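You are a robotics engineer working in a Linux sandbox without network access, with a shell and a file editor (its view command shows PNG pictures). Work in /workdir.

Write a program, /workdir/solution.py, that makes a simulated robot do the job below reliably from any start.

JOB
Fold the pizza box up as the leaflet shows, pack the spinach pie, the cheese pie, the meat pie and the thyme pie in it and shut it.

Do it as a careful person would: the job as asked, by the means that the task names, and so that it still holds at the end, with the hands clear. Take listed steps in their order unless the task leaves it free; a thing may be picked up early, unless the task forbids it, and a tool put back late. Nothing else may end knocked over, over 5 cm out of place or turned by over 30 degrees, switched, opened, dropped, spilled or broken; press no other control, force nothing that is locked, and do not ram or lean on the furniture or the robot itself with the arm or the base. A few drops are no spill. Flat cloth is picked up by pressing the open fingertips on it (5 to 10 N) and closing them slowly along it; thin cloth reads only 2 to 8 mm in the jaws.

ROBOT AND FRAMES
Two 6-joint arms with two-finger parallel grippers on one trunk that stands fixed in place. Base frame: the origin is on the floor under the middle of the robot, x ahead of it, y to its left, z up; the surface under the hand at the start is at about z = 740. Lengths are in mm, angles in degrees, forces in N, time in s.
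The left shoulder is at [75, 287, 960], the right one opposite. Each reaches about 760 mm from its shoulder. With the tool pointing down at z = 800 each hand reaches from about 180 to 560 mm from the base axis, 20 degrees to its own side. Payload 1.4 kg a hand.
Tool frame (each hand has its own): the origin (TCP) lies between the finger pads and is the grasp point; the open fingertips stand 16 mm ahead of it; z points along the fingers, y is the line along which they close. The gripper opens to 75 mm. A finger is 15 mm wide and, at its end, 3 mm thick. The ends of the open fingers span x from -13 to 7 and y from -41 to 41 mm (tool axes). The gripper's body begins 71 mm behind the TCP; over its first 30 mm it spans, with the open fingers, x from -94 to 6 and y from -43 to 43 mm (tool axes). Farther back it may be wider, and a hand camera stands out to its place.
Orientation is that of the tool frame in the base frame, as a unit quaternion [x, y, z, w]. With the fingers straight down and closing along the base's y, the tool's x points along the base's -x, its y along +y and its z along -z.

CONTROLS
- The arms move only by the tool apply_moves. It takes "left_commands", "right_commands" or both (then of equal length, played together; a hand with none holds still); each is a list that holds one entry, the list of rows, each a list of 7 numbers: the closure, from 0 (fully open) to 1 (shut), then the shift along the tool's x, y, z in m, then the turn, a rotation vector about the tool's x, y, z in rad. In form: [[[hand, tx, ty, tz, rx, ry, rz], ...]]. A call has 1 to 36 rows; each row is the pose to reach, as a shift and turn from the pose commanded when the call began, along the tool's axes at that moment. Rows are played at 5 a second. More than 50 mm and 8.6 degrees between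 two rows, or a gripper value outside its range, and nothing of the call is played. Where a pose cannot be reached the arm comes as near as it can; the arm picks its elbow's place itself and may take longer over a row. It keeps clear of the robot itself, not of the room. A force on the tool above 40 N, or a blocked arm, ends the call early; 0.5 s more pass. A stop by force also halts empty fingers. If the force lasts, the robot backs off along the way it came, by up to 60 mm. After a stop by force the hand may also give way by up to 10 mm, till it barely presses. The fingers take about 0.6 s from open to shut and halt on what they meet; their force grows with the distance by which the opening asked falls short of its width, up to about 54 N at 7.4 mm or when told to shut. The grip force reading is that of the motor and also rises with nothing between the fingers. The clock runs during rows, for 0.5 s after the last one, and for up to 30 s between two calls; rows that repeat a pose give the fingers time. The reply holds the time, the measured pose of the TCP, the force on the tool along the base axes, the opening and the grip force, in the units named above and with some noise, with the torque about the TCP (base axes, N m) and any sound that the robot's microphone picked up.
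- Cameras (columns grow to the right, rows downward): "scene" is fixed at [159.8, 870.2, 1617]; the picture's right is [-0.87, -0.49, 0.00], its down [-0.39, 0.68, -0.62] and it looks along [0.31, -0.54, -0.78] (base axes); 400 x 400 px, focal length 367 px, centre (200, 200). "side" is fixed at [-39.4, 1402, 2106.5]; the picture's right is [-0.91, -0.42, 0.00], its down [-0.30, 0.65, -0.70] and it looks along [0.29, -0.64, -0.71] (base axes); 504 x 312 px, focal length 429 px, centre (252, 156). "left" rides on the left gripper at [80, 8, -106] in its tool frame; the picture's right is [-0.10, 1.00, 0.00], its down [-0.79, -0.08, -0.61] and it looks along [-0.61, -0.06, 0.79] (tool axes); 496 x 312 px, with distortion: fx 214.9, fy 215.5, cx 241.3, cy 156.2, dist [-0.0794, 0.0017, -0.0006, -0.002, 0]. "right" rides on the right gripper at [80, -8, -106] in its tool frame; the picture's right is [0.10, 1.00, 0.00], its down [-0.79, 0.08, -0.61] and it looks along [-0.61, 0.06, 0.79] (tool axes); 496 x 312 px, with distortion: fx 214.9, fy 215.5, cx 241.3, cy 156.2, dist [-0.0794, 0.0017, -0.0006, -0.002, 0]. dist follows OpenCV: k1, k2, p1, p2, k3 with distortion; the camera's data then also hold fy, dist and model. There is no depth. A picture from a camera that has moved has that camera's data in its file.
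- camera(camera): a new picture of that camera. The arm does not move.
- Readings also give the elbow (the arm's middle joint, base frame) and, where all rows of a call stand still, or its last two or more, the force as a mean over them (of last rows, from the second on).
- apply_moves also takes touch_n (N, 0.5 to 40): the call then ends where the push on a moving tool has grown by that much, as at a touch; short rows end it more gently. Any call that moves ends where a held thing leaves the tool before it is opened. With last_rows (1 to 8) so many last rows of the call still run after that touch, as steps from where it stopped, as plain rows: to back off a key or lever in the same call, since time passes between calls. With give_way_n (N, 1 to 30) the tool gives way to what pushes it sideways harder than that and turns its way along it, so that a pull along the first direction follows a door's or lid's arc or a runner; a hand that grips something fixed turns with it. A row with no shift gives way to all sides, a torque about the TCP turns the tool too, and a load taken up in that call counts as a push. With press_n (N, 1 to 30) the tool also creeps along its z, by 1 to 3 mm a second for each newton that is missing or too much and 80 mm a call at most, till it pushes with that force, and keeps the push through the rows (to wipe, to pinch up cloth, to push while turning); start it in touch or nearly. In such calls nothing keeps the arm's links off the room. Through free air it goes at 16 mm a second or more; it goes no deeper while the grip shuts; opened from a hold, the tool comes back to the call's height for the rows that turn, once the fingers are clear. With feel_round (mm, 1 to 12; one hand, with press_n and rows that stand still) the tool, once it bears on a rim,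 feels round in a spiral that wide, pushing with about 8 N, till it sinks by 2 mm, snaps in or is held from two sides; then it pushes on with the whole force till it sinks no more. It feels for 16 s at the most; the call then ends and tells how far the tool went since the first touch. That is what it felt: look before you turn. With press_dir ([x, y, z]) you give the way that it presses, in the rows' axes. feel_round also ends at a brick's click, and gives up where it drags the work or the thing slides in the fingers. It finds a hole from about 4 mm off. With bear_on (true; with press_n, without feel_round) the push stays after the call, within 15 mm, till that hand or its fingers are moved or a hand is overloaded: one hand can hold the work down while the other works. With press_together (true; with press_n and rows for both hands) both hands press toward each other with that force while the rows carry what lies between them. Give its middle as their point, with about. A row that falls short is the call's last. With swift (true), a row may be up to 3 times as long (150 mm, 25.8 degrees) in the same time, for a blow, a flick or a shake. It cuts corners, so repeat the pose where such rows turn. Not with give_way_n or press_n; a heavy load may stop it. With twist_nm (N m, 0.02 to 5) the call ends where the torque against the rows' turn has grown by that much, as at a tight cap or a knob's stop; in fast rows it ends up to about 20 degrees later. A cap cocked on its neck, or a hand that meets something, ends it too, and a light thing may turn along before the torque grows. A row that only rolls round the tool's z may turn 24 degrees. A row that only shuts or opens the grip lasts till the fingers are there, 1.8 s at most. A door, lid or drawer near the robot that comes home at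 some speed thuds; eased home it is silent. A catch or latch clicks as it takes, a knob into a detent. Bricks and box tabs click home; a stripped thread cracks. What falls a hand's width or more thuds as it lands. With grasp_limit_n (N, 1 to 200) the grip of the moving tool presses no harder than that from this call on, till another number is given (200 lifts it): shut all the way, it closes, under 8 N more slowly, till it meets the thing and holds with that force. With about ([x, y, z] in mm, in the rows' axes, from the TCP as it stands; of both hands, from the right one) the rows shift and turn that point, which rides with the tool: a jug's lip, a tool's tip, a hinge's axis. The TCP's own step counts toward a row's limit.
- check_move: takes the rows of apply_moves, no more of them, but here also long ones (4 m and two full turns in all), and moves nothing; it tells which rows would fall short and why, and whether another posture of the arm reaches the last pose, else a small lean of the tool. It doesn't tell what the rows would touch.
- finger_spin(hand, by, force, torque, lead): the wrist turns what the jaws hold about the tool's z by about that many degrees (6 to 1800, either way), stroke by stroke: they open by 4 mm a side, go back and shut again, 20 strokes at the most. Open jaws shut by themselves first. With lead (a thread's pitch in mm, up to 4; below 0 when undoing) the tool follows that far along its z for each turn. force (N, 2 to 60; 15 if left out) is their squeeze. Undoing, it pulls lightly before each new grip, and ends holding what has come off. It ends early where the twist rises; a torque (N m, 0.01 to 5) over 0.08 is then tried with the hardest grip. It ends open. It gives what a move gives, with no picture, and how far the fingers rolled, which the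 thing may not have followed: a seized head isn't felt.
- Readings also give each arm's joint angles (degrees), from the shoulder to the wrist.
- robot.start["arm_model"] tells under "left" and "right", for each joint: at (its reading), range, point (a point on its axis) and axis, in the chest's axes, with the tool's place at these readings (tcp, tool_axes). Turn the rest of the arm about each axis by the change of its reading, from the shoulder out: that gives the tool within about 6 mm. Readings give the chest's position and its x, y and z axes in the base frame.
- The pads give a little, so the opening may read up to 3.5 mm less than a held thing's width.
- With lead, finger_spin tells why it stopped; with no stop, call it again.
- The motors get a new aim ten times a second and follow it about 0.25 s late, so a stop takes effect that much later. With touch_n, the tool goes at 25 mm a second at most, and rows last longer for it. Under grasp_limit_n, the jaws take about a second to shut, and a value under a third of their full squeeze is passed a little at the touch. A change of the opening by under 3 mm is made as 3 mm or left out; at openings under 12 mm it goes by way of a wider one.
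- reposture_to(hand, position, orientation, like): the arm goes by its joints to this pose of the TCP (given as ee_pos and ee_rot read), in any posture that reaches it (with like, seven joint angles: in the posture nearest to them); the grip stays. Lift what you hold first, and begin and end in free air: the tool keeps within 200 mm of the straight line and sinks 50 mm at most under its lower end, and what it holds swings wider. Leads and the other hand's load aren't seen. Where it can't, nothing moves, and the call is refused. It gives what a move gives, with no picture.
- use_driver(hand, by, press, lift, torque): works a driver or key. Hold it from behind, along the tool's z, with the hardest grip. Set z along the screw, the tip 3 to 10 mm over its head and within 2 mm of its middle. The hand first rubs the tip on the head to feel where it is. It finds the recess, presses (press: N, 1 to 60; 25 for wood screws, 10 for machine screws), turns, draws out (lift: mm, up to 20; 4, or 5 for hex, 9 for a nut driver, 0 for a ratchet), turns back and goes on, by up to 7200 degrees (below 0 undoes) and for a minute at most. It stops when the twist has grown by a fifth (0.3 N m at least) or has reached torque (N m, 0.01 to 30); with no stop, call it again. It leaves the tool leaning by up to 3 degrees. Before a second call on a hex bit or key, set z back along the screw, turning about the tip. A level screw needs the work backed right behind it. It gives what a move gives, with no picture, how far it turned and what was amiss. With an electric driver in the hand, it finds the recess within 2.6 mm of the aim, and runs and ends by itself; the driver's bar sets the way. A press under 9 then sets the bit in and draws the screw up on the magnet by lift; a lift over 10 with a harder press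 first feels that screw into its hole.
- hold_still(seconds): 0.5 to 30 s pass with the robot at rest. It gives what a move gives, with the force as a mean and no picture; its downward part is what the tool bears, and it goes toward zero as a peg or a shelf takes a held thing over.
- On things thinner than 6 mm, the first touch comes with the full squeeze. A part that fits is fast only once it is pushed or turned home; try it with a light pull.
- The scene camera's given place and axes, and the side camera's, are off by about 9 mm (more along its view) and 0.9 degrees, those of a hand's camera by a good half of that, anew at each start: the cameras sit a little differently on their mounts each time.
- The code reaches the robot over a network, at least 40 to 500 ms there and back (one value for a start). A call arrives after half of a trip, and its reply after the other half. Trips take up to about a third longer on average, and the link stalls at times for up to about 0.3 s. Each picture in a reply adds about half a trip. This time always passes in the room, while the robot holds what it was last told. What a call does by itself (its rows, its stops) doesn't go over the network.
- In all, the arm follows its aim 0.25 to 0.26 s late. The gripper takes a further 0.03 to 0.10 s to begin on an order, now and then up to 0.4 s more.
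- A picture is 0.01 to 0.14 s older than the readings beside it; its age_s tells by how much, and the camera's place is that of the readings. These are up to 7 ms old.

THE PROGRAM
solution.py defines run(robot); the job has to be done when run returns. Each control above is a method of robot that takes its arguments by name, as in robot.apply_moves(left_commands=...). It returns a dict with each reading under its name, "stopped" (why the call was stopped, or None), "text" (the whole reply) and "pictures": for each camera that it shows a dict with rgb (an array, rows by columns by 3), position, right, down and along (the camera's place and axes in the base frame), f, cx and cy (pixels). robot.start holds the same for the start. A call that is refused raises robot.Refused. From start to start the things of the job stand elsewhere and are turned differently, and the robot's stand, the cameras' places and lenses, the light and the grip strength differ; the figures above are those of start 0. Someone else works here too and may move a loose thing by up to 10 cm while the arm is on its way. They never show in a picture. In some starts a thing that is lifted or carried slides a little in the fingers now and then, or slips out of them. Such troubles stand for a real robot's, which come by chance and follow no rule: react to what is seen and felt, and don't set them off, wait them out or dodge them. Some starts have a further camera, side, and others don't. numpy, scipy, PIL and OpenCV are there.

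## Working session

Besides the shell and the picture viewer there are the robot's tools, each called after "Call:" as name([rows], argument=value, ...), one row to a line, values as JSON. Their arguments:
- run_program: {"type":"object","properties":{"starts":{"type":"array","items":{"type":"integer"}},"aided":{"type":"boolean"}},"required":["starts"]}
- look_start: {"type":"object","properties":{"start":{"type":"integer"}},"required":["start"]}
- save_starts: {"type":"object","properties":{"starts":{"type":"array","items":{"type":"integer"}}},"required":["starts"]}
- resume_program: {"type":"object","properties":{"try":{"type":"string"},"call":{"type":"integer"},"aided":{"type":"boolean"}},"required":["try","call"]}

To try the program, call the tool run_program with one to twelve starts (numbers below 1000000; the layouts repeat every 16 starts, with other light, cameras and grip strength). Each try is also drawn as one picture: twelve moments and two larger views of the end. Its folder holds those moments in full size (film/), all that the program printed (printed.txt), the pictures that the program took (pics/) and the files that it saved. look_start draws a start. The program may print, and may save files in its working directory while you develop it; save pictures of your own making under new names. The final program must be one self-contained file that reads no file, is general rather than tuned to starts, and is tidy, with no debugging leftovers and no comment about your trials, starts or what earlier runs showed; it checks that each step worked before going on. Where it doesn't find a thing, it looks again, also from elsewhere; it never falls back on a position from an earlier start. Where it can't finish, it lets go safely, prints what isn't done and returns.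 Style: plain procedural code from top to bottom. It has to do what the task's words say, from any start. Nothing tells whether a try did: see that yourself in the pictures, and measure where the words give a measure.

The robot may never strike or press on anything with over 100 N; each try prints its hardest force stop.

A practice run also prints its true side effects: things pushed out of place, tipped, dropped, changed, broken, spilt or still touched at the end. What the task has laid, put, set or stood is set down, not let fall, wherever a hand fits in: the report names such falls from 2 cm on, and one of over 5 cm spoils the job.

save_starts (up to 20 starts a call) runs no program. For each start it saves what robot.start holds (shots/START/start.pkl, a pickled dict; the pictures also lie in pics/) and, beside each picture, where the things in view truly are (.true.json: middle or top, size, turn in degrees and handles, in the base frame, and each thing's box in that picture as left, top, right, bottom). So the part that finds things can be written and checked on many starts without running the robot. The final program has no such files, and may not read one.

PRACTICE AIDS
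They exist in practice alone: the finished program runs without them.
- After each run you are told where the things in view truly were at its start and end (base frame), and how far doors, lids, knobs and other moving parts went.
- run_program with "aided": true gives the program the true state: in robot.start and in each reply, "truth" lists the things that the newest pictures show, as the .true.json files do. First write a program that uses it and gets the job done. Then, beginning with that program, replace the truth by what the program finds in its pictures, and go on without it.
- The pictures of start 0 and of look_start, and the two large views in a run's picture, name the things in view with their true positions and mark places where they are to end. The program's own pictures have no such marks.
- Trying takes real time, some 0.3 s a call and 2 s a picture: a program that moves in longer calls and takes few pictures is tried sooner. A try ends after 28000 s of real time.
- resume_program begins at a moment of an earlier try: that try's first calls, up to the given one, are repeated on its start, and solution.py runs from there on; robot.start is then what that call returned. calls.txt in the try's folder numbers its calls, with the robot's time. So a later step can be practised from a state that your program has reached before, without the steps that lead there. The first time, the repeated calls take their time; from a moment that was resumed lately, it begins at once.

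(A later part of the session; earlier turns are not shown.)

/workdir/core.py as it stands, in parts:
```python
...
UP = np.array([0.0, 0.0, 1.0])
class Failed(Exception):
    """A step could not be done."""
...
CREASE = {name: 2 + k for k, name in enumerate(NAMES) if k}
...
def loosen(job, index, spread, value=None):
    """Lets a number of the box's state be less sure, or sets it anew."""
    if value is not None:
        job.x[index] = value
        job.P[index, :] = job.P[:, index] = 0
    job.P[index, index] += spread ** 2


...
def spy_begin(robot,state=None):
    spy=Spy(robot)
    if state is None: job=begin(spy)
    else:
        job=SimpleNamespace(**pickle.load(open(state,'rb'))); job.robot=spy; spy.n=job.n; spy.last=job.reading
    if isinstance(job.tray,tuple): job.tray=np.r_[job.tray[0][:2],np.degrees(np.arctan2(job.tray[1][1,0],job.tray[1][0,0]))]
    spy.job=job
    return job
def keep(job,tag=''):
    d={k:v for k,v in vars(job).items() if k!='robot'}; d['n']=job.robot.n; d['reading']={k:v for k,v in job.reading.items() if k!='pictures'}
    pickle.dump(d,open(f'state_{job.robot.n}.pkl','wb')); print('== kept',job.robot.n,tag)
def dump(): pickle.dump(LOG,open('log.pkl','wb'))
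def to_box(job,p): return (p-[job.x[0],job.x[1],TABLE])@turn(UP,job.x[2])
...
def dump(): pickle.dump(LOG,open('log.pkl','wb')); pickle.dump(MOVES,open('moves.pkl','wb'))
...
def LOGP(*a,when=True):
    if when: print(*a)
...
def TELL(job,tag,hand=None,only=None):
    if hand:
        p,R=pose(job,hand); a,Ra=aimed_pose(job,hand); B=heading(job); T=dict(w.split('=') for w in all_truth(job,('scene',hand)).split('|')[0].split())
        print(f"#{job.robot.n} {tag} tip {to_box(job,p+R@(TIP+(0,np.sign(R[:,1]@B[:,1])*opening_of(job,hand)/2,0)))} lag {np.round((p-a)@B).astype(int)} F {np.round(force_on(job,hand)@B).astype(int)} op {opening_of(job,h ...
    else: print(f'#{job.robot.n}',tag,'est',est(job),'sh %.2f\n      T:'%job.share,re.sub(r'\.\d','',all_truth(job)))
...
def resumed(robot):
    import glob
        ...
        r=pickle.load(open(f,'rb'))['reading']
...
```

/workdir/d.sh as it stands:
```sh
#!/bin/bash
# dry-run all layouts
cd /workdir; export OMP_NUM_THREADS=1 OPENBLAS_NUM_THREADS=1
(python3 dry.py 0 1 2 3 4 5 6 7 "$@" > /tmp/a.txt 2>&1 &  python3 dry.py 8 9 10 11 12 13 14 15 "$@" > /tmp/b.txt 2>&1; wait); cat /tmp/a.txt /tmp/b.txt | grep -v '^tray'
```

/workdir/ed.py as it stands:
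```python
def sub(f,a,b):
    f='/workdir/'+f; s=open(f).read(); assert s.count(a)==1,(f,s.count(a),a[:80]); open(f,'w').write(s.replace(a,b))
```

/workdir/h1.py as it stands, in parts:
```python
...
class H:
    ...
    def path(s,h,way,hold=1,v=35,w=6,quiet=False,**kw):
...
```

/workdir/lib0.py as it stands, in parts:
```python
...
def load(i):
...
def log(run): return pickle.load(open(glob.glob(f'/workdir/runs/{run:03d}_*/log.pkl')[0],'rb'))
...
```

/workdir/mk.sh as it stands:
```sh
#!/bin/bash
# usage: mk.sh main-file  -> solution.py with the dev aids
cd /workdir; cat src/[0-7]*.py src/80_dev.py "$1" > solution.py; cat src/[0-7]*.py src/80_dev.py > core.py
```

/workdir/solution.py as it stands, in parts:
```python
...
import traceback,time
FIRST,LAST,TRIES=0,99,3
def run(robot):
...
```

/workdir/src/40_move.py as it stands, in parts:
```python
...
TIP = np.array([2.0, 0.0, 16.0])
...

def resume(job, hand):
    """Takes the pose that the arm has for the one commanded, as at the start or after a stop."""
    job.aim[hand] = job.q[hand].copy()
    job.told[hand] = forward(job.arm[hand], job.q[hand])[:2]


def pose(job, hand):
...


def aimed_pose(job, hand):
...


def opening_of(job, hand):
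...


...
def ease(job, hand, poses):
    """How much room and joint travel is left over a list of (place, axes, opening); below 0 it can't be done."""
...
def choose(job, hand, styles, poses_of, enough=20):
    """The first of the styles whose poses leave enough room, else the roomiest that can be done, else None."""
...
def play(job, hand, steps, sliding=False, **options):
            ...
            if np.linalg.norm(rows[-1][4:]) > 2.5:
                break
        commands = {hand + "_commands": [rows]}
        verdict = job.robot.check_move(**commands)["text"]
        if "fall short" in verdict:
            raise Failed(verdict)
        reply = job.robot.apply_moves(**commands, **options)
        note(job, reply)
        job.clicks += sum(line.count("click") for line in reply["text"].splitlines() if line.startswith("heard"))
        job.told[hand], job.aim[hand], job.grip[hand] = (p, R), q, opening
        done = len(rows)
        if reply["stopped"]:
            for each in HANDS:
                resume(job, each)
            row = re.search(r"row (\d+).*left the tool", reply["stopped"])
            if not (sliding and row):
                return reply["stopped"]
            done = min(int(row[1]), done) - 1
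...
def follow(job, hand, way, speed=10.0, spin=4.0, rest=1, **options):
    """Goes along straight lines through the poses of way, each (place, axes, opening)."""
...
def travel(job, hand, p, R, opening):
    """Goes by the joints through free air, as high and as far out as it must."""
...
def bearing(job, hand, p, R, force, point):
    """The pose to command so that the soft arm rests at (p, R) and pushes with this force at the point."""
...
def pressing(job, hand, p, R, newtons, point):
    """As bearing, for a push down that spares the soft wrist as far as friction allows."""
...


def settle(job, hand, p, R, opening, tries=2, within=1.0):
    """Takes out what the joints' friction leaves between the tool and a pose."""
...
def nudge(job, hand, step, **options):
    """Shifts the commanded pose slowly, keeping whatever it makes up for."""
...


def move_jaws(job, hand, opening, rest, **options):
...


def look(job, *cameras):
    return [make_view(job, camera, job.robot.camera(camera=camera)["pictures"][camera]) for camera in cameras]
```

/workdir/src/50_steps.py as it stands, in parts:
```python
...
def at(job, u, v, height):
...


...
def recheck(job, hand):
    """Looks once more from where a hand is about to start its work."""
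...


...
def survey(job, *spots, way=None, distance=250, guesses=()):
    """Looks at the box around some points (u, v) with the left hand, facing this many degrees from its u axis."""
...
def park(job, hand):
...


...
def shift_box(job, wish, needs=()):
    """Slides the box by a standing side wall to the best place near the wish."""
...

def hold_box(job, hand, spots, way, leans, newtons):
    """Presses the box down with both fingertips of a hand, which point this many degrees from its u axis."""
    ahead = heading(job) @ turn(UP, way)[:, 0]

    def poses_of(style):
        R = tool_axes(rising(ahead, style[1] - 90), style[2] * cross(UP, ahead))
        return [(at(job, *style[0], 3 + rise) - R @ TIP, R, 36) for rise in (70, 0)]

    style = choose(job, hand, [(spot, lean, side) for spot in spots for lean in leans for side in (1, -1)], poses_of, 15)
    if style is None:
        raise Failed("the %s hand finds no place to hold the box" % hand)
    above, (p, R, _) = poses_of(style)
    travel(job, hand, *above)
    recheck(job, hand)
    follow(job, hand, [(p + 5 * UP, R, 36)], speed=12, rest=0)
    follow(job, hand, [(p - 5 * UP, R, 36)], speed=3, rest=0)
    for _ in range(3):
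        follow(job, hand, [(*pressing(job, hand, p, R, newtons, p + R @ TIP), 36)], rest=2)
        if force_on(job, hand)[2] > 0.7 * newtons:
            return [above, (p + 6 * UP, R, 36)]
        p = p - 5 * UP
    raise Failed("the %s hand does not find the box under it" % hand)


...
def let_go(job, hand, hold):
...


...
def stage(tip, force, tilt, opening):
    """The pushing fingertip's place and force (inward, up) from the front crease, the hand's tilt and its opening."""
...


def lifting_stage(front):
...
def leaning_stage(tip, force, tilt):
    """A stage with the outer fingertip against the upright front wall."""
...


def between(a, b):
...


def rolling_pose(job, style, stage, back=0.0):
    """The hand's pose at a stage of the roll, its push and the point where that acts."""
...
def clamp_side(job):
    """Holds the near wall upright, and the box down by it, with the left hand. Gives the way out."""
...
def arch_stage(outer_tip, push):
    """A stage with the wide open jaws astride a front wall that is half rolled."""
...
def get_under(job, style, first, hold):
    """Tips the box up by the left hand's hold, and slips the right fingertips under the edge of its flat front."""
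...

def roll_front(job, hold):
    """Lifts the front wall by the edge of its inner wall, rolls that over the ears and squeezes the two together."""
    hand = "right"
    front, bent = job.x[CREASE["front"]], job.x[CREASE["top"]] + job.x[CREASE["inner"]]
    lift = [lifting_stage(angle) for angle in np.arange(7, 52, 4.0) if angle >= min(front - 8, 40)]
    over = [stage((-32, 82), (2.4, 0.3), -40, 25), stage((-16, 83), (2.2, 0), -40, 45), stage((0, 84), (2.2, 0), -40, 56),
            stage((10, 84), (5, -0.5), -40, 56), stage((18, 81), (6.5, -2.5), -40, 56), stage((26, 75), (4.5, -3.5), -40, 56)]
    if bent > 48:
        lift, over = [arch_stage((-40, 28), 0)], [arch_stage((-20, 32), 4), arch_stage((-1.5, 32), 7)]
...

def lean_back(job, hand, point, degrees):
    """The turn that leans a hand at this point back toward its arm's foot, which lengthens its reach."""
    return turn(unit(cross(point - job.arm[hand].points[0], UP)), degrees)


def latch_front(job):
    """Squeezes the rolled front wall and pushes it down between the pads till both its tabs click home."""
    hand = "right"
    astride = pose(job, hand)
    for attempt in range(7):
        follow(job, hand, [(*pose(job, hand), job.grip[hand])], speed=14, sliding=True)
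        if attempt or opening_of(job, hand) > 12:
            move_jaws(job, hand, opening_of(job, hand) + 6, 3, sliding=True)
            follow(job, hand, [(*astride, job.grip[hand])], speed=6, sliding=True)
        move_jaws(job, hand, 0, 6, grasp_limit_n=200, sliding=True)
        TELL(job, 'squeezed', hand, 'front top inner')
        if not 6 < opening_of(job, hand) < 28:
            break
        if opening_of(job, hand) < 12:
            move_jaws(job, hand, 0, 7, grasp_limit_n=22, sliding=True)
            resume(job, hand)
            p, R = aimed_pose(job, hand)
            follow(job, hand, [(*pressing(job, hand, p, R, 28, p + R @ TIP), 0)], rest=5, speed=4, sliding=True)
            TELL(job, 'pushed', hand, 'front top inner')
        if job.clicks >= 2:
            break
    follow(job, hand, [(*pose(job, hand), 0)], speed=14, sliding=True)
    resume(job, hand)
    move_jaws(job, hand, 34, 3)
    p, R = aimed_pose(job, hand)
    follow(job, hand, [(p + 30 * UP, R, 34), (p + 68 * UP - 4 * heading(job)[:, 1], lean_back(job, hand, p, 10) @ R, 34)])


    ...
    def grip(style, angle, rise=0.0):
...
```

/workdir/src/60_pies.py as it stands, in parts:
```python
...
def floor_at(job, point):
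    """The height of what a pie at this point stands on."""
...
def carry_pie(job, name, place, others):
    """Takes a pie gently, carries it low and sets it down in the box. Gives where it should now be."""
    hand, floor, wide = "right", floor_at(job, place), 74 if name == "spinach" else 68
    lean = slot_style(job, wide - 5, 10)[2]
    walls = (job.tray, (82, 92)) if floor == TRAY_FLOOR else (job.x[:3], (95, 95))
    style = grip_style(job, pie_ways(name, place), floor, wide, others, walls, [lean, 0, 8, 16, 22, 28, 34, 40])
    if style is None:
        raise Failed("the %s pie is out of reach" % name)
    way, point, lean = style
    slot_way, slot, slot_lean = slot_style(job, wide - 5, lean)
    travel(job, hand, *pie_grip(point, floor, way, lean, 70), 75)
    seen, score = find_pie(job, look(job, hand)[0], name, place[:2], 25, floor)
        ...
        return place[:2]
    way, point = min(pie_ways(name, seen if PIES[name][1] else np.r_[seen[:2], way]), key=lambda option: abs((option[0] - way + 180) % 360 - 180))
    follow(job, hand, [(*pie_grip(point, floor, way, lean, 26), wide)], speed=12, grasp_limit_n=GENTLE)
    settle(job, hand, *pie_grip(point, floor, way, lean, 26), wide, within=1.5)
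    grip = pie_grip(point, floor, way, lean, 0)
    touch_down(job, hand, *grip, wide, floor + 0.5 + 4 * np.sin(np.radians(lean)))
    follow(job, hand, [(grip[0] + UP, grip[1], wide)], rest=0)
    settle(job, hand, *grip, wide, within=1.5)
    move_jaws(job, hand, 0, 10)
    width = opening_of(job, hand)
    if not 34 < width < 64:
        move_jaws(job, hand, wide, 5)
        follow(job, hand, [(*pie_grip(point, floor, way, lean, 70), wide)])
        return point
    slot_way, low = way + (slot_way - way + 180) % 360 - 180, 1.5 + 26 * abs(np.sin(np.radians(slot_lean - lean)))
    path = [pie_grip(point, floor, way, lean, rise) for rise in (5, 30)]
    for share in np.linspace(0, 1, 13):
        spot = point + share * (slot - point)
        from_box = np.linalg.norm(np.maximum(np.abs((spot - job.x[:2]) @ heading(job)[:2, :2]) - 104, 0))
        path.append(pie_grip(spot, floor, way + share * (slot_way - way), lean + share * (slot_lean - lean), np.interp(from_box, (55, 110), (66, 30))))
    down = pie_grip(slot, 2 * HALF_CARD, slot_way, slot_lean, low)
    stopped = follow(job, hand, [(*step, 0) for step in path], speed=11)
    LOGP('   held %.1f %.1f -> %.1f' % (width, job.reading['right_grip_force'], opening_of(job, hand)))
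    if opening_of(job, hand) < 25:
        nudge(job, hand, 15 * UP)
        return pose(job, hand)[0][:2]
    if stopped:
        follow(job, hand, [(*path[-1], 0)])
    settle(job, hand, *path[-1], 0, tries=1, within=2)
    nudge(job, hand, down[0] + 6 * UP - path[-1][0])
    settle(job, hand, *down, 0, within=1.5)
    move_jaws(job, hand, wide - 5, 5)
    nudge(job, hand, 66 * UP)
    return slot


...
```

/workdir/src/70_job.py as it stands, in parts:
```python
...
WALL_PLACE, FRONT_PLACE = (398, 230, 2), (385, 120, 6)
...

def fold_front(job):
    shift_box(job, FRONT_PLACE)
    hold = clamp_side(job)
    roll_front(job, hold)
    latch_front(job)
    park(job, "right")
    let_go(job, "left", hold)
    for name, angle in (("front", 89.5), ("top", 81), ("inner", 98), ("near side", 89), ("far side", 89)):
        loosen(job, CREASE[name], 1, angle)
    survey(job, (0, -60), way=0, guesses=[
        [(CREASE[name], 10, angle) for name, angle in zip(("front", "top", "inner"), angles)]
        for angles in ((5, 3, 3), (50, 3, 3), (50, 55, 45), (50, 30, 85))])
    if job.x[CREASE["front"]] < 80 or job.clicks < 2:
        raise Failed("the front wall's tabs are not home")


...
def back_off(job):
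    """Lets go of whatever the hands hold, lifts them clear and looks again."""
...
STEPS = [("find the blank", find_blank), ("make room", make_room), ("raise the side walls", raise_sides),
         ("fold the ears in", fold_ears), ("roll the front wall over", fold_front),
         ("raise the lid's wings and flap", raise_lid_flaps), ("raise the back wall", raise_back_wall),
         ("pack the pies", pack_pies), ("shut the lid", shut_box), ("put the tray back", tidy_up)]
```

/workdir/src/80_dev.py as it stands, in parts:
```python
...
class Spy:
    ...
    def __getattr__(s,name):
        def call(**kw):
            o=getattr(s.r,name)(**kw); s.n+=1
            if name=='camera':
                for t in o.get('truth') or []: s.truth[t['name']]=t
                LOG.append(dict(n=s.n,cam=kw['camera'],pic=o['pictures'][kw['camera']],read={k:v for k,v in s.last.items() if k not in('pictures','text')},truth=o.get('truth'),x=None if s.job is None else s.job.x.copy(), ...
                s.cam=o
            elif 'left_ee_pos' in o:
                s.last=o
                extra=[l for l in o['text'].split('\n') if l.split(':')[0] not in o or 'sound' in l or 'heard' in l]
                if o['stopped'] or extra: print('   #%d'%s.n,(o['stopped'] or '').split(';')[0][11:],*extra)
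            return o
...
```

```bash
cd /workdir && python3 - <<'E'
from ed import sub
import re
f='src/50_steps.py'
s=open(f).read()
a=s.index('def roll_front(job, hold):'); b=s.index('def lean_back(')
s=s[:a]+'''def roll_through(job, style, stages):
    way = []
    for step in (step for a, b in zip(stages, stages[1:]) for step in between(a, b)):
        p, R, force, point = rolling_pose(job, style, step)
        way.append((*bearing(job, "right", p, R, force, point), step.opening))
    follow(job, "right", way, speed=14, spin=5, rest=2, sliding=True, grasp_limit_n=200)
    TELL(job, 'plan %s %.0f' % (to_box(job, point)[1:], step.opening), "right", 'front top inner fs')


def roll_front(job, hold):
    """Lifts the front wall by the edge of its inner wall and rolls that over the ears. Gives the hand's style."""
    hand = "right"
    front, bent = job.x[CREASE["front"]], job.x[CREASE["top"]] + job.x[CREASE["inner"]]
    lift = [lifting_stage(angle) for angle in np.arange(7, 52, 4.0) if angle >= min(front - 8, 40)]
    over = [stage((-32, 82), (2.4, 0.3), -40, 25), stage((-16, 83), (2.2, 0), -40, 45), stage((0, 84), (2.2, 0), -40, 56),
            stage((10, 84), (5, -0.5), -40, 56), stage((18, 81), (6.5, -2.5), -40, 56), stage((26, 75), (4.5, -3.5), -40, 56)]
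    if bent > 48:
        lift, over = [arch_stage((-40, 28), 0)], [arch_stage((-20, 32), 4), arch_stage((-1.5, 32), 7)]
    down = [stage((31, 66), (3.5, -4.5), -40, 56), stage((33, 56), (4, -7), -40, 48), leaning_stage((33, 46), (4, -8), -32),
            leaning_stage((31, 35), (4, -6), -18), leaning_stage((29, 23), (3, -4), -5), leaning_stage((28, 9), (2, -3), 0)]

    def poses_of(style):
        return [(*rolling_pose(job, style, stage)[:2], stage.opening) for stage in lift[::3] + over + down]

    styles = [(along, side, swing) for swing in (0, 15, 28) for along in (0, 22, -22) for side in (1, -1)]
    style = choose(job, hand, styles, poses_of, 8)
    LOGP('roll', style, front, bent, style and ease(job, hand, poses_of(style)))
    if style is None:
        raise Failed("the front wall is out of reach")
    p, R = rolling_pose(job, style, lift[0], 18)[:2]
    travel(job, hand, p + 70 * UP, R, lift[0].opening)
    recheck(job, hand)
    if front < 12:
        get_under(job, style, lift[0], hold)
    else:
        follow(job, hand, [(*rolling_pose(job, style, lift[0], 18)[:2], lift[0].opening)])
    p, R = hold[-1][:2]
    follow(job, "left", [(p, R, 0), (*bearing(job, "left", p, R, -24 * UP, p + R @ TIP), 0)], speed=6, spin=2, rest=2)
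    roll_through(job, style, lift[:1] + lift + over)
    roll_through(job, style, over[-1:] + down)
    keep(job, 'down')
    return style


'''+s[b:]
a=s.index('def latch_front(job):'); b=s.index('    follow(job, hand, [(*pose(job, hand), 0)], speed=14, sliding=True)\n    resume(job, hand)\n    move_jaws(job, hand, 34, 3)')
s=s[:a]+'''def latch_front(job, style):
    """Squeezes the rolled front wall low down, and pushes it down between the pads for its tabs to click home."""
    hand = "right"
    for attempt in range(4):
        if opening_of(job, hand) > 12:
            pushes = [leaning_stage((28, 9), (2, -newtons), 0) for newtons in (3, 11 + 2 * attempt)]
            roll_through(job, style, pushes[:1] + pushes)
            roll_through(job, style, pushes[::-1] + [leaning_stage((9, 9), (1, 0), 0)])
        follow(job, hand, [(*pose(job, hand), job.grip[hand])], speed=14, sliding=True)
        move_jaws(job, hand, 0, 6, grasp_limit_n=200, sliding=True)
        TELL(job, 'squeezed', hand, 'front top inner')
        if 6 < opening_of(job, hand) < 12:
            move_jaws(job, hand, 0, 7, grasp_limit_n=22, sliding=True)
            resume(job, hand)
            p, R = aimed_pose(job, hand)
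            follow(job, hand, [(*pressing(job, hand, p, R, 28, p + R @ TIP), 0)], rest=5, speed=4, sliding=True)
            TELL(job, 'pushed', hand, 'front top inner')
        if job.clicks >= 2 or opening_of(job, hand) <= 6:
            break
'''+s[b:]
open(f,'w').write(s)
sub(f,'''def hold_box(job, hand, spots, way, leans, newtons):''','''def hold_box(job, hand, spots, way, leans, newtons, height=3):''')
sub(f,'''at(job, *style[0], 3 + rise)''','''at(job, *style[0], height + rise)''')
sub('src/70_job.py','''def fold_front(job):
    shift_box(job, FRONT_PLACE)
    hold = clamp_side(job)
    roll_front(job, hold)
    latch_front(job)
    park(job, "right")
    let_go(job, "left", hold)
    for name, angle in (("front", 89.5), ("top", 81), ("inner", 98), ("near side", 89), ("far side", 89)):
        loosen(job, CREASE[name], 1, angle)
    survey(job, (0, -60), way=0, guesses=[
        [(CREASE[name], 10, angle) for name, angle in zip(("front", "top", "inner"), angles)]
        for angles in ((5, 3, 3), (50, 3, 3), (50, 55, 45), (50, 30, 85))])
    if job.x[CREASE["front"]] < 80 or job.clicks < 2:
        raise Failed("the front wall's tabs are not home")
''','''def survey_front(job):
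    """Tells whether the front wall is seen to stand rolled over."""
    for name, angle in (("front", 89.5), ("top", 81), ("inner", 98), ("near side", 89), ("far side", 89)):
        loosen(job, CREASE[name], 1, angle)
    survey(job, (0, -60), way=0, guesses=[
        [(CREASE[name], 10, angle) for name, angle in zip(("front", "top", "inner"), angles)]
        for angles in ((5, 3, 3), (50, 3, 3), (50, 55, 45), (50, 30, 85))])
    return job.x[CREASE["front"]] >= 80


def fold_front(job):
    shift_box(job, FRONT_PLACE)
    if job.x[CREASE["front"]] < 80:
        hold = clamp_side(job)
        latch_front(job, roll_front(job, hold))
        park(job, "right")
        let_go(job, "left", hold)
    for v in (-92, -95, -89):
        if not survey_front(job) or job.clicks >= 2:
            break
        park(job, "left")
        hold = hold_box(job, "right", [(0, v), (-25, v)], 81, (8, 16, 24), 28, 56)
        TELL(job, 'ridge', 'right', 'front top inner')
        let_go(job, "right", hold)
        park(job, "right")
    if job.x[CREASE["front"]] < 80 or job.clicks < 2:
        raise Failed("the front wall's tabs are not home")
''')
# clicks in every reply
sub('src/40_move.py','''        job.clicks += sum(line.count("click") for line in reply["text"].splitlines() if line.startswith("heard"))
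''','''        listen(job, reply)
''')
sub('src/40_move.py','''def resume(job, hand):''','''def listen(job, reply):
    job.clicks += sum(line.count("click") for line in reply["text"].splitlines() if line.startswith("heard"))
    return reply


def resume(job, hand):''')
sub('src/40_move.py','''job.robot.camera(camera=camera)["pictures"]''','''listen(job, job.robot.camera(camera=camera))["pictures"]''')
# pies: bounded squeeze
f='src/60_pies.py'
sub(f,'''    hand, floor, wide = "right", floor_at(job, place), 74 if name == "spinach" else 68
''','''    hand, floor = "right", floor_at(job, place)
    wide, snug = (74, 47.5) if name == "spinach" else (68, 42.5)
''')
sub(f,'''    move_jaws(job, hand, 0, 10)
    width = opening_of(job, hand)
    if not 34 < width < 64:''','''    move_jaws(job, hand, snug, 10)
    width = opening_of(job, hand)
    LOGP('   gripped', width, job.reading['right_grip_force'])
    if not snug - 2 < width < 64:''')
sub(f,'''[(*step, 0) for step in path]''','''[(*step, snug) for step in path]''')
sub(f,'''    if opening_of(job, hand) < 25:
        nudge(job, hand, 15 * UP)''','''    if stopped and "left the tool" in stopped:
        nudge(job, hand, 15 * UP)''')
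sub(f,'''[(*path[-1], 0)])
    settle(job, hand, *path[-1], 0,''','''[(*path[-1], snug)])
    settle(job, hand, *path[-1], snug,''')
sub(f,'''settle(job, hand, *down, 0,''','''settle(job, hand, *down, snug,''')
E
cat > m1.py <<'E'
import traceback,time,sys
FIRST,LAST,TRIES=0,99,3
def run(robot):
    out=sys.stdout
    if 'DRY' not in globals(): sys.stdout=open('log.txt','w',buffering=1)
    done=[]
    try:
        job=spy_begin(robot) if FIRST==0 or 'DRY' in globals() else resumed(robot)
        for k,(words,step) in enumerate(STEPS):
            if (k<FIRST and 'DRY' not in globals()) or k>LAST: continue
            for attempt in range(TRIES):
                try: step(job); break
                except (Failed,robot.Refused) as e:
                    print("FAILED",words,str(e)[:150],[(f.name) for f in traceback.extract_tb(e.__traceback__)][1:]); done.append('F(%s)'%str(e)[:40])
                    if 'DRY' in globals() and not os.environ.get('RETRY'): return
                    keep(job,'failed'); back_off(job); TELL(job,'backed off')
            else: print("FAILED FOR GOOD"); return
            if k>1: TELL(job,words)
            keep(job,'%d t=%.0f'%(k,job.reading['time'])); done.append(k)
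    finally:
        dump(); sys.stdout=out
        if 'DRY' not in globals(): print(*done)
E
./mk.sh m1.py; ./d.sh; sed -i 's/^FIRST,LAST,TRIES=0,99,3/FIRST,LAST,TRIES=4,4,1/' m1.py; ./mk.sh m1.py; grep -n "kept" runs/053_start{3,13,0,14,6}/printed.txt | grep -E " 3 t| 6 t|failed|down"
```

```text
0 ok 886s/7c; 1 ok 996s/7c; 2 ok 1001s/7c; 3 ok 971s/8c; 4 ok 857s/6c; 5 ok 894s/6c; 6 ok 942s/6c; 7 ok 893s/6c; 8 ok 933s/6c; 9 ok 853s/6c; 10 ok 917s/7c; 11 ok 937s/7c; 12 ok 858s/6c; 13 ok 971s/9c; 14 ok 918s/8c; 15 ok 973s/7c; 
runs/053_start3/printed.txt:24:== kept 518 3 t=507
runs/053_start3/printed.txt:32:== kept 581 down
runs/053_start3/printed.txt:49:== kept 705 failed
runs/053_start3/printed.txt:56:== kept 739 down
runs/053_start3/printed.txt:72:== kept 861 failed
runs/053_start3/printed.txt:79:== kept 895 down
runs/053_start3/printed.txt:107:== kept 1342 6 t=1348
runs/053_start13/printed.txt:25:== kept 449 3 t=568
runs/053_start13/printed.txt:34:== kept 512 down
runs/053_start13/printed.txt:44:== kept 596 failed
runs/053_start13/printed.txt:53:== kept 634 down
runs/053_start13/printed.txt:75:== kept 949 6 t=1195
runs/053_start0/printed.txt:26:== kept 434 3 t=612
runs/053_start0/printed.txt:33:== kept 495 down
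runs/053_start0/printed.txt:43:== kept 579 failed
runs/053_start0/printed.txt:52:== kept 617 down
runs/053_start0/printed.txt:77:== kept 979 6 t=1366
runs/053_start14/printed.txt:26:== kept 512 3 t=717
runs/053_start14/printed.txt:33:== kept 575 down
runs/053_start14/printed.txt:44:== kept 665 failed
runs/053_start14/printed.txt:53:== kept 703 down
runs/053_start14/printed.txt:76:== kept 1105 6 t=1556
runs/053_start6/printed.txt:31:== kept 609 3 t=665
runs/053_start6/printed.txt:39:== kept 674 down
runs/053_start6/printed.txt:68:== kept 1132 6 t=1217
```

```bash
cd /workdir && grep -n "^FIRST" solution.py && python3 -c "import ast;ast.parse(open('solution.py').read())" && sed -n 700,708p runs/053_start3/calls.txt | cut -c1-120
```

```text
2194:FIRST,LAST,TRIES=4,4,1
700 694.7 s check_move
701 697.7 s apply_moves
702 697.7 s check_move
703 701.3 s apply_moves
704 701.4 s camera
705 701.4 s camera
706 702.3 s check_move
707 703.4 s apply_moves
708 703.5 s check_move
```

Call:
resume_program(try="053_start3", call=705, aided=true)

```text
start 3: the program ran to its end; ended at 730 s after 27 calls; force stops 0; side effects: pie sheet was pushed out of place; picture: runs/054_start3/film.png
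truly, at the start (base frame, mm): pizza box middle [456.0, 164.0, 741.0], turned -1.0 degrees; spinach pie middle [664.0, -340.0, 754.0], turned 28.0 degrees; pizza box inside top [456.0, 166.0, 743.0], turned -1.0 degrees; cheese pie middle [701.0, -231.0, 753.0], turned -160.0 degrees; meat pie middle [738.0, -313.0, 753.0], turned 19.0 degrees; thyme pie middle [630.0, -262.0, 753.0], turned 32.0 degrees; pizza box left front ear middle [332.0, 38.0, 741.0], turned to -0.0 degrees (shut 90.0, open 0.0); pizza box left side middle [333.0, 166.0, 741.0], turned to -0.0 degrees (shut 90.0, open 0.0); pizza box front wall middle [455.0, 36.0, 741.0], turned to -0.0 degrees (shut 90.0, open 0.0); pizza box wall top middle [454.0, 6.0, 741.0], turned to -0.0 degrees (shut 90.0, open 0.0); pizza box inner wall middle [454.0, -23.0, 741.0], turned to 0.0 degrees (shut 90.0, open 0.0); pizza box left back ear middle [335.0, 294.0, 741.0], turned to 0.0 degrees (shut 90.0, open 0.0); pizza box back wall middle [458.0, 293.0, 741.0], turned to -0.0 degrees (shut 90.0, open 0.0); pizza box right front ear middle [578.0, 35.0, 741.0], turned to -0.0 degrees (shut 90.0, open 0.0); pizza box right side middle [579.0, 163.0, 741.0], turned to 0.0 degrees (shut 90.0, open 0.0); red tin middle [560.0, -830.0, 760.0], turned -96.0 degrees
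truly, at the end (base frame, mm): pizza box middle [396.0, 126.0, 742.0], turned 0.0 degrees; spinach pie middle [590.0, -351.0, 754.0], turned 29.0 degrees; pizza box inside top [396.0, 127.0, 743.0], turned 0.0 degrees; cheese pie middle [625.0, -240.0, 753.0], turned -159.0 degrees; meat pie middle [664.0, -322.0, 753.0], turned 20.0 degrees; thyme pie middle [555.0, -274.0, 753.0], turned 33.0 degrees; pizza box wall top middle [396.0, 27.0, 795.0], turned to 85.2 degrees (shut 90.0, open 0.0); pizza box inner wall middle [396.0, 31.0, 769.0], turned to 94.0 degrees (shut 90.0, open 0.0); pizza box front wall middle [396.0, 24.0, 768.0], turned to 89.5 degrees (shut 90.0, open 0.0); pizza box right front ear middle [464.0, 27.0, 769.0], turned to 89.6 degrees (shut 90.0, open 0.0); pizza box left front ear middle [329.0, 27.0, 769.0], turned to 89.6 degrees (shut 90.0, open 0.0); pizza box right side middle [493.0, 126.0, 768.0], turned to 88.9 degrees (shut 90.0, open 0.0); pizza box left side middle [299.0, 126.0, 768.0], turned to 88.9 degrees (shut 90.0, open 0.0); pizza box right back ear middle [464.0, 227.0, 769.0], turned to 84.1 degrees (shut 90.0, open 0.0); pizza box left back ear middle [329.0, 227.0, 769.0], turned to 84.1 degrees (shut 90.0, open 0.0); pizza box back wall middle [396.0, 254.0, 742.0], turned to -0.1 degrees (shut 90.0, open 0.0)
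truly, parts that move: pizza box left front ear turns from 90 (shut) to 0 (open) degrees: -0 at the start, -1.9 to 144.8 on the way, 89.6 at the end; pizza box left side turns from 90 (shut) to 0 (open) degrees: -0 at the start, -0 to 122.3 on the way, 88.9 at the end; pizza box front wall turns from 90 (shut) to 0 (open) degrees: -0 at the start, -0.4 to 90.5 on the way, 89.5 at the end; pizza box wall top turns from 90 (shut) to 0 (open) degrees: -0 at the start, -0.3 to 85.2 on the way, 85.2 at the end; pizza box inner wall turns from 90 (shut) to 0 (open) degrees: 0 at the start, 0 to 109 on the way, 94 at the end; pizza box left back ear turns from 90 (shut) to 0 (open) degrees: 0 at the start, 0 to 145.3 on the way, 84.1 at the end; pizza box back wall turns from 90 (shut) to 0 (open) degrees: -0 at the start, -0.9 to 2.7 on the way, -0.1 at the end; pizza box right front ear turns from 90 (shut) to 0 (open) degrees: -0 at the start, -27.8 to 145.2 on the way, 89.6 at the end
4
```

```bash
cd /workdir; cat runs/054_start3/log.txt | cut -c1-200
```

```text
state /workdir/runs/053_start3/state_705.pkl
   #720  heard: click, click
#722 ridge tip [-20.9 -87.5  48.1] lag [43 49 79] F [-1  2 24] op 35.6 T: front=90 top=85 inner=94
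#730 roll the front wall over est [394.3 119.7   0.5] fs=91 ns=89 ffe=86 nfe=84 fbe=83 nbe=86 front=90 top=81 inner=98 sh 1.00
      T: top=85 inner=94 front=89 ffe=89 nfe=89 fs=88 ns=88 fbe=84 nbe=84 | [396, 126, 742] 0 tilt 0
== kept 732 4 t=729
```

```bash
cd /workdir && du -sh runs runs/053_start3 runs/053_start3/* | head -12; df -h . | tail -1; free -m | head -2; ls runs/053_start3/pics | sed -n '1,6p;$p'; ls runs/053_start3/pics | wc -l; cat lib0.py | head -40
```

```text
4.2G	runs
/dev/vda        252G  5.7G   76G   7% /
               total        used        free      shared  buff/cache   available
Mem:            3984         348        3661          13         197        3636
000_left.json
000_left.png
000_right.json
000_right.png
000_scene.json
000_scene.png
996_left.png
660
import numpy as np, pickle, json, glob
from scipy.spatial.transform import Rotation as Rot
def load(i):
    return pickle.load(open(f'/workdir/shots/{i}/start.pkl','rb'))
def truth(i):
    th={}
    for f in glob.glob(f'/workdir/shots/{i}/pics/*.true.json'):
        for t in json.load(open(f))['things']: th[t['name']]=t
    return th
def ray(p,u,v):
    return p['along']+p['right']*(u-p['cx'])/p['f']+p['down']*(v-p['cy'])/p['f']
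def hit(p,u,v,z):
    d=ray(p,u,v); return p['position']+d*(z-p['position'][2])/d[2]
import cv2
def proj(p,X):
    X=np.asarray(X,float); d=X-p['position']; z=d@p['along']; x=d@p['right']/z; y=d@p['down']/z
    if 'dist' in p:
        k1,k2,p1,p2,k3=p['dist']; r2=np.minimum(x*x+y*y,4); f=1+k1*r2+k2*r2*r2+k3*r2**3
        x,y=x*f+2*p1*x*y+p2*(r2+2*x*x), y*f+p1*(r2+2*y*y)+2*p2*x*y
    return np.stack([p['cx']+p['f']*x,p['cy']+p.get('fy',p['f'])*y],-1),z
def rect(p,c,yaw,u0,u1,v0,v1,s,z=743):
    U,V=np.meshgrid(np.arange(u0,u1,1/s),np.arange(v0,v1,1/s),indexing='ij')
    a=np.radians(yaw); X=np.stack([c[0]+U*np.cos(a)-V*np.sin(a),c[1]+U*np.sin(a)+V*np.cos(a),0*U+z],-1)
    uv,zz=proj(p,X); uv[zz<10]=-10
    return cv2.remap(p['rgb'],uv[...,0].astype(np.float32),uv[...,1].astype(np.float32),cv2.INTER_CUBIC)
def save(n,im): cv2.imwrite('/workdir/v/'+n+'.png',np.ascontiguousarray(im[...,::-1]))
def mosaic(ims,nc):
    ims=list(ims)
    while len(ims)%nc: ims.append(np.zeros_like(ims[0]))
    return np.vstack([np.hstack(ims[i:i+nc]) for i in range(0,len(ims),nc)])
def log(run): return pickle.load(open(glob.glob(f'/workdir/runs/{run:03d}_*/log.pkl')[0],'rb'))
def logs(run,start): return pickle.load(open(f'/workdir/runs/{run:03d}_start{start}/log.pkl','rb'))
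def boxpose(i):
    th=truth(i); from boxm import PANELS
    loc={'pizza box':(0,0),'pizza box inner wall':(0,-187.6),'pizza box wall top':(0,-158.2),'pizza box front wall':(0,-128.3),'pizza box left side':(-123.1,0),'pizza box right side':(123.1,0),'pizza box back wall':(0,128.1),'pizza box left front ear':(-123,-127.6),'pizza box right front ear':(123,-127.6),'pizza box left back ear':(-123,127.5),'pizza box right back ear':(123,127.5)}
    A=np.array([loc[n] for n in loc if n in th]);B=np.array([th[n]['centre'][:2] for n in loc if n in th])
    a=(A-A.mean(0))@[1,1j];b=(B-B.mean(0))@[1,1j];z=(b*a.conj()).sum();z/=abs(z)
    c=B.mean(0)@[1,1j]-z*(A.mean(0)@[1,1j])
    return dict(x=c.real,y=c.imag,yaw=np.degrees(np.angle(z)))
```

```bash
cd /workdir && python3 - <<'E'
from ed import sub
sub('src/80_dev.py',"pic=o['pictures'][kw['camera']],","pic={**o['pictures'][kw['camera']],'rgb':cv2.imencode('.png',o['pictures'][kw['camera']]['rgb'])[1]},")
sub('lib0.py',"def logs(run,start): return pickle.load(open(f'/workdir/runs/{run:03d}_start{start}/log.pkl','rb'))",
"""def logs(run,start):
    L=pickle.load(open(f'/workdir/runs/{run:03d}_start{start}/log.pkl','rb'))
    for l in L:
        if l['pic']['rgb'].ndim<3: l['pic']['rgb']=cv2.imdecode(l['pic']['rgb'],1)
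    return L""")
sub('src/70_job.py','''    for v in (-92, -95, -89):
        if not survey_front(job) or job.clicks >= 2:
            break
        park(job, "left")
        hold = hold_box(job, "right", [(0, v), (-25, v)], 81, (8, 16, 24), 28, 56)
        TELL(job, 'ridge', 'right', 'front top inner')
        let_go(job, "right", hold)
        park(job, "right")
    if job.x[CREASE["front"]] < 80 or job.clicks < 2:
        raise Failed("the front wall's tabs are not home")
''','''    for v in (-92, -95, -89):
        check_front(job)
        park(job, "left")
        hold = hold_box(job, "right", [(0, v), (-25, v)], 81, (8, 16, 24), 28, 56)
        TELL(job, 'ridge', 'right', 'front top inner')
        let_go(job, "right", hold)
        park(job, "right")
        if job.clicks >= 2:
            return check_front(job)
    raise Failed("the front wall's tabs do not click home")
''')
sub('src/70_job.py','''def survey_front(job):
    """Tells whether the front wall is seen to stand rolled over."""
    for name, angle in (("front", 89.5), ("top", 81), ("inner", 98),''','''def check_front(job):
    for name, angle in (("front", 89.5), ("top", 84), ("inner", 95),''')
sub('src/70_job.py','''    return job.x[CREASE["front"]] >= 80
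''','''    if job.x[CREASE["front"]] < 80:
        raise Failed("the front wall does not stay rolled over")
''')
sub('src/50_steps.py','for attempt in range(4):\n        if opening_of','for attempt in range(3):\n        if opening_of')
sub('m1.py','FIRST,LAST,TRIES=4,4,1','FIRST,LAST,TRIES=0,99,3')
E
./mk.sh m1.py; RETRY=1 SEED=7 ./d.sh
```

```text
0 FAILED roll the front wall over the right hand does not find the box under it ['fold_front', 'hold_box'] x4 FAILED FOR GOOD
1 FAILED roll the front wall over the right hand does not find the box under it ['fold_front', 'hold_box'] x4 FAILED FOR GOOD
2 FAILED make room a pose is out of the right arm's reach ['make_room', 'clear_tray', 'slide_tray', 'travel'] x4 FAILED FOR GOOD
3 FAILED roll the front wall over the right hand does not find the box under it ['fold_front', 'hold_box'] x4 FAILED FOR GOOD
4 FAILED roll the front wall over the right hand does not find the box under it ['fold_front', 'hold_box'] x4 FAILED FOR GOOD
5 FAILED roll the front wall over the right hand does not find the box under it ['fold_front', 'hold_box'] x4 FAILED FOR GOOD
6 FAILED roll the front wall over the right hand does not find the box under it ['fold_front', 'hold_box'] x4 FAILED FOR GOOD
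7 FAILED roll the front wall over the right hand does not find the box under it ['fold_front', 'hold_box'] x4 FAILED FOR GOOD
8 FAILED roll the front wall over the right hand does not find the box under it ['fold_front', 'hold_box'] x4 FAILED FOR GOOD
9 FAILED roll the front wall over the right hand does not find the box under it ['fold_front', 'hold_box'] x4 FAILED FOR GOOD
10 FAILED roll the front wall over the right hand does not find the box under it ['fold_front', 'hold_box'] x4 FAILED FOR GOOD
11 FAILED roll the front wall over the right hand does not find the box under it ['fold_front', 'hold_box'] x4 FAILED FOR GOOD
12 FAILED roll the front wall over the right hand does not find the box under it ['fold_front', 'hold_box'] x4 FAILED FOR GOOD
13 FAILED roll the front wall over the right hand does not find the box under it ['fold_front', 'hold_box'] x4 FAILED FOR GOOD
14 FAILED roll the front wall over the right hand does not find the box under it ['fold_front', 'hold_box'] x4 FAILED FOR GOOD
15 FAILED roll the front wall over the right hand does not find the box under it ['fold_front', 'hold_box'] x4 FAILED FOR GOOD
```

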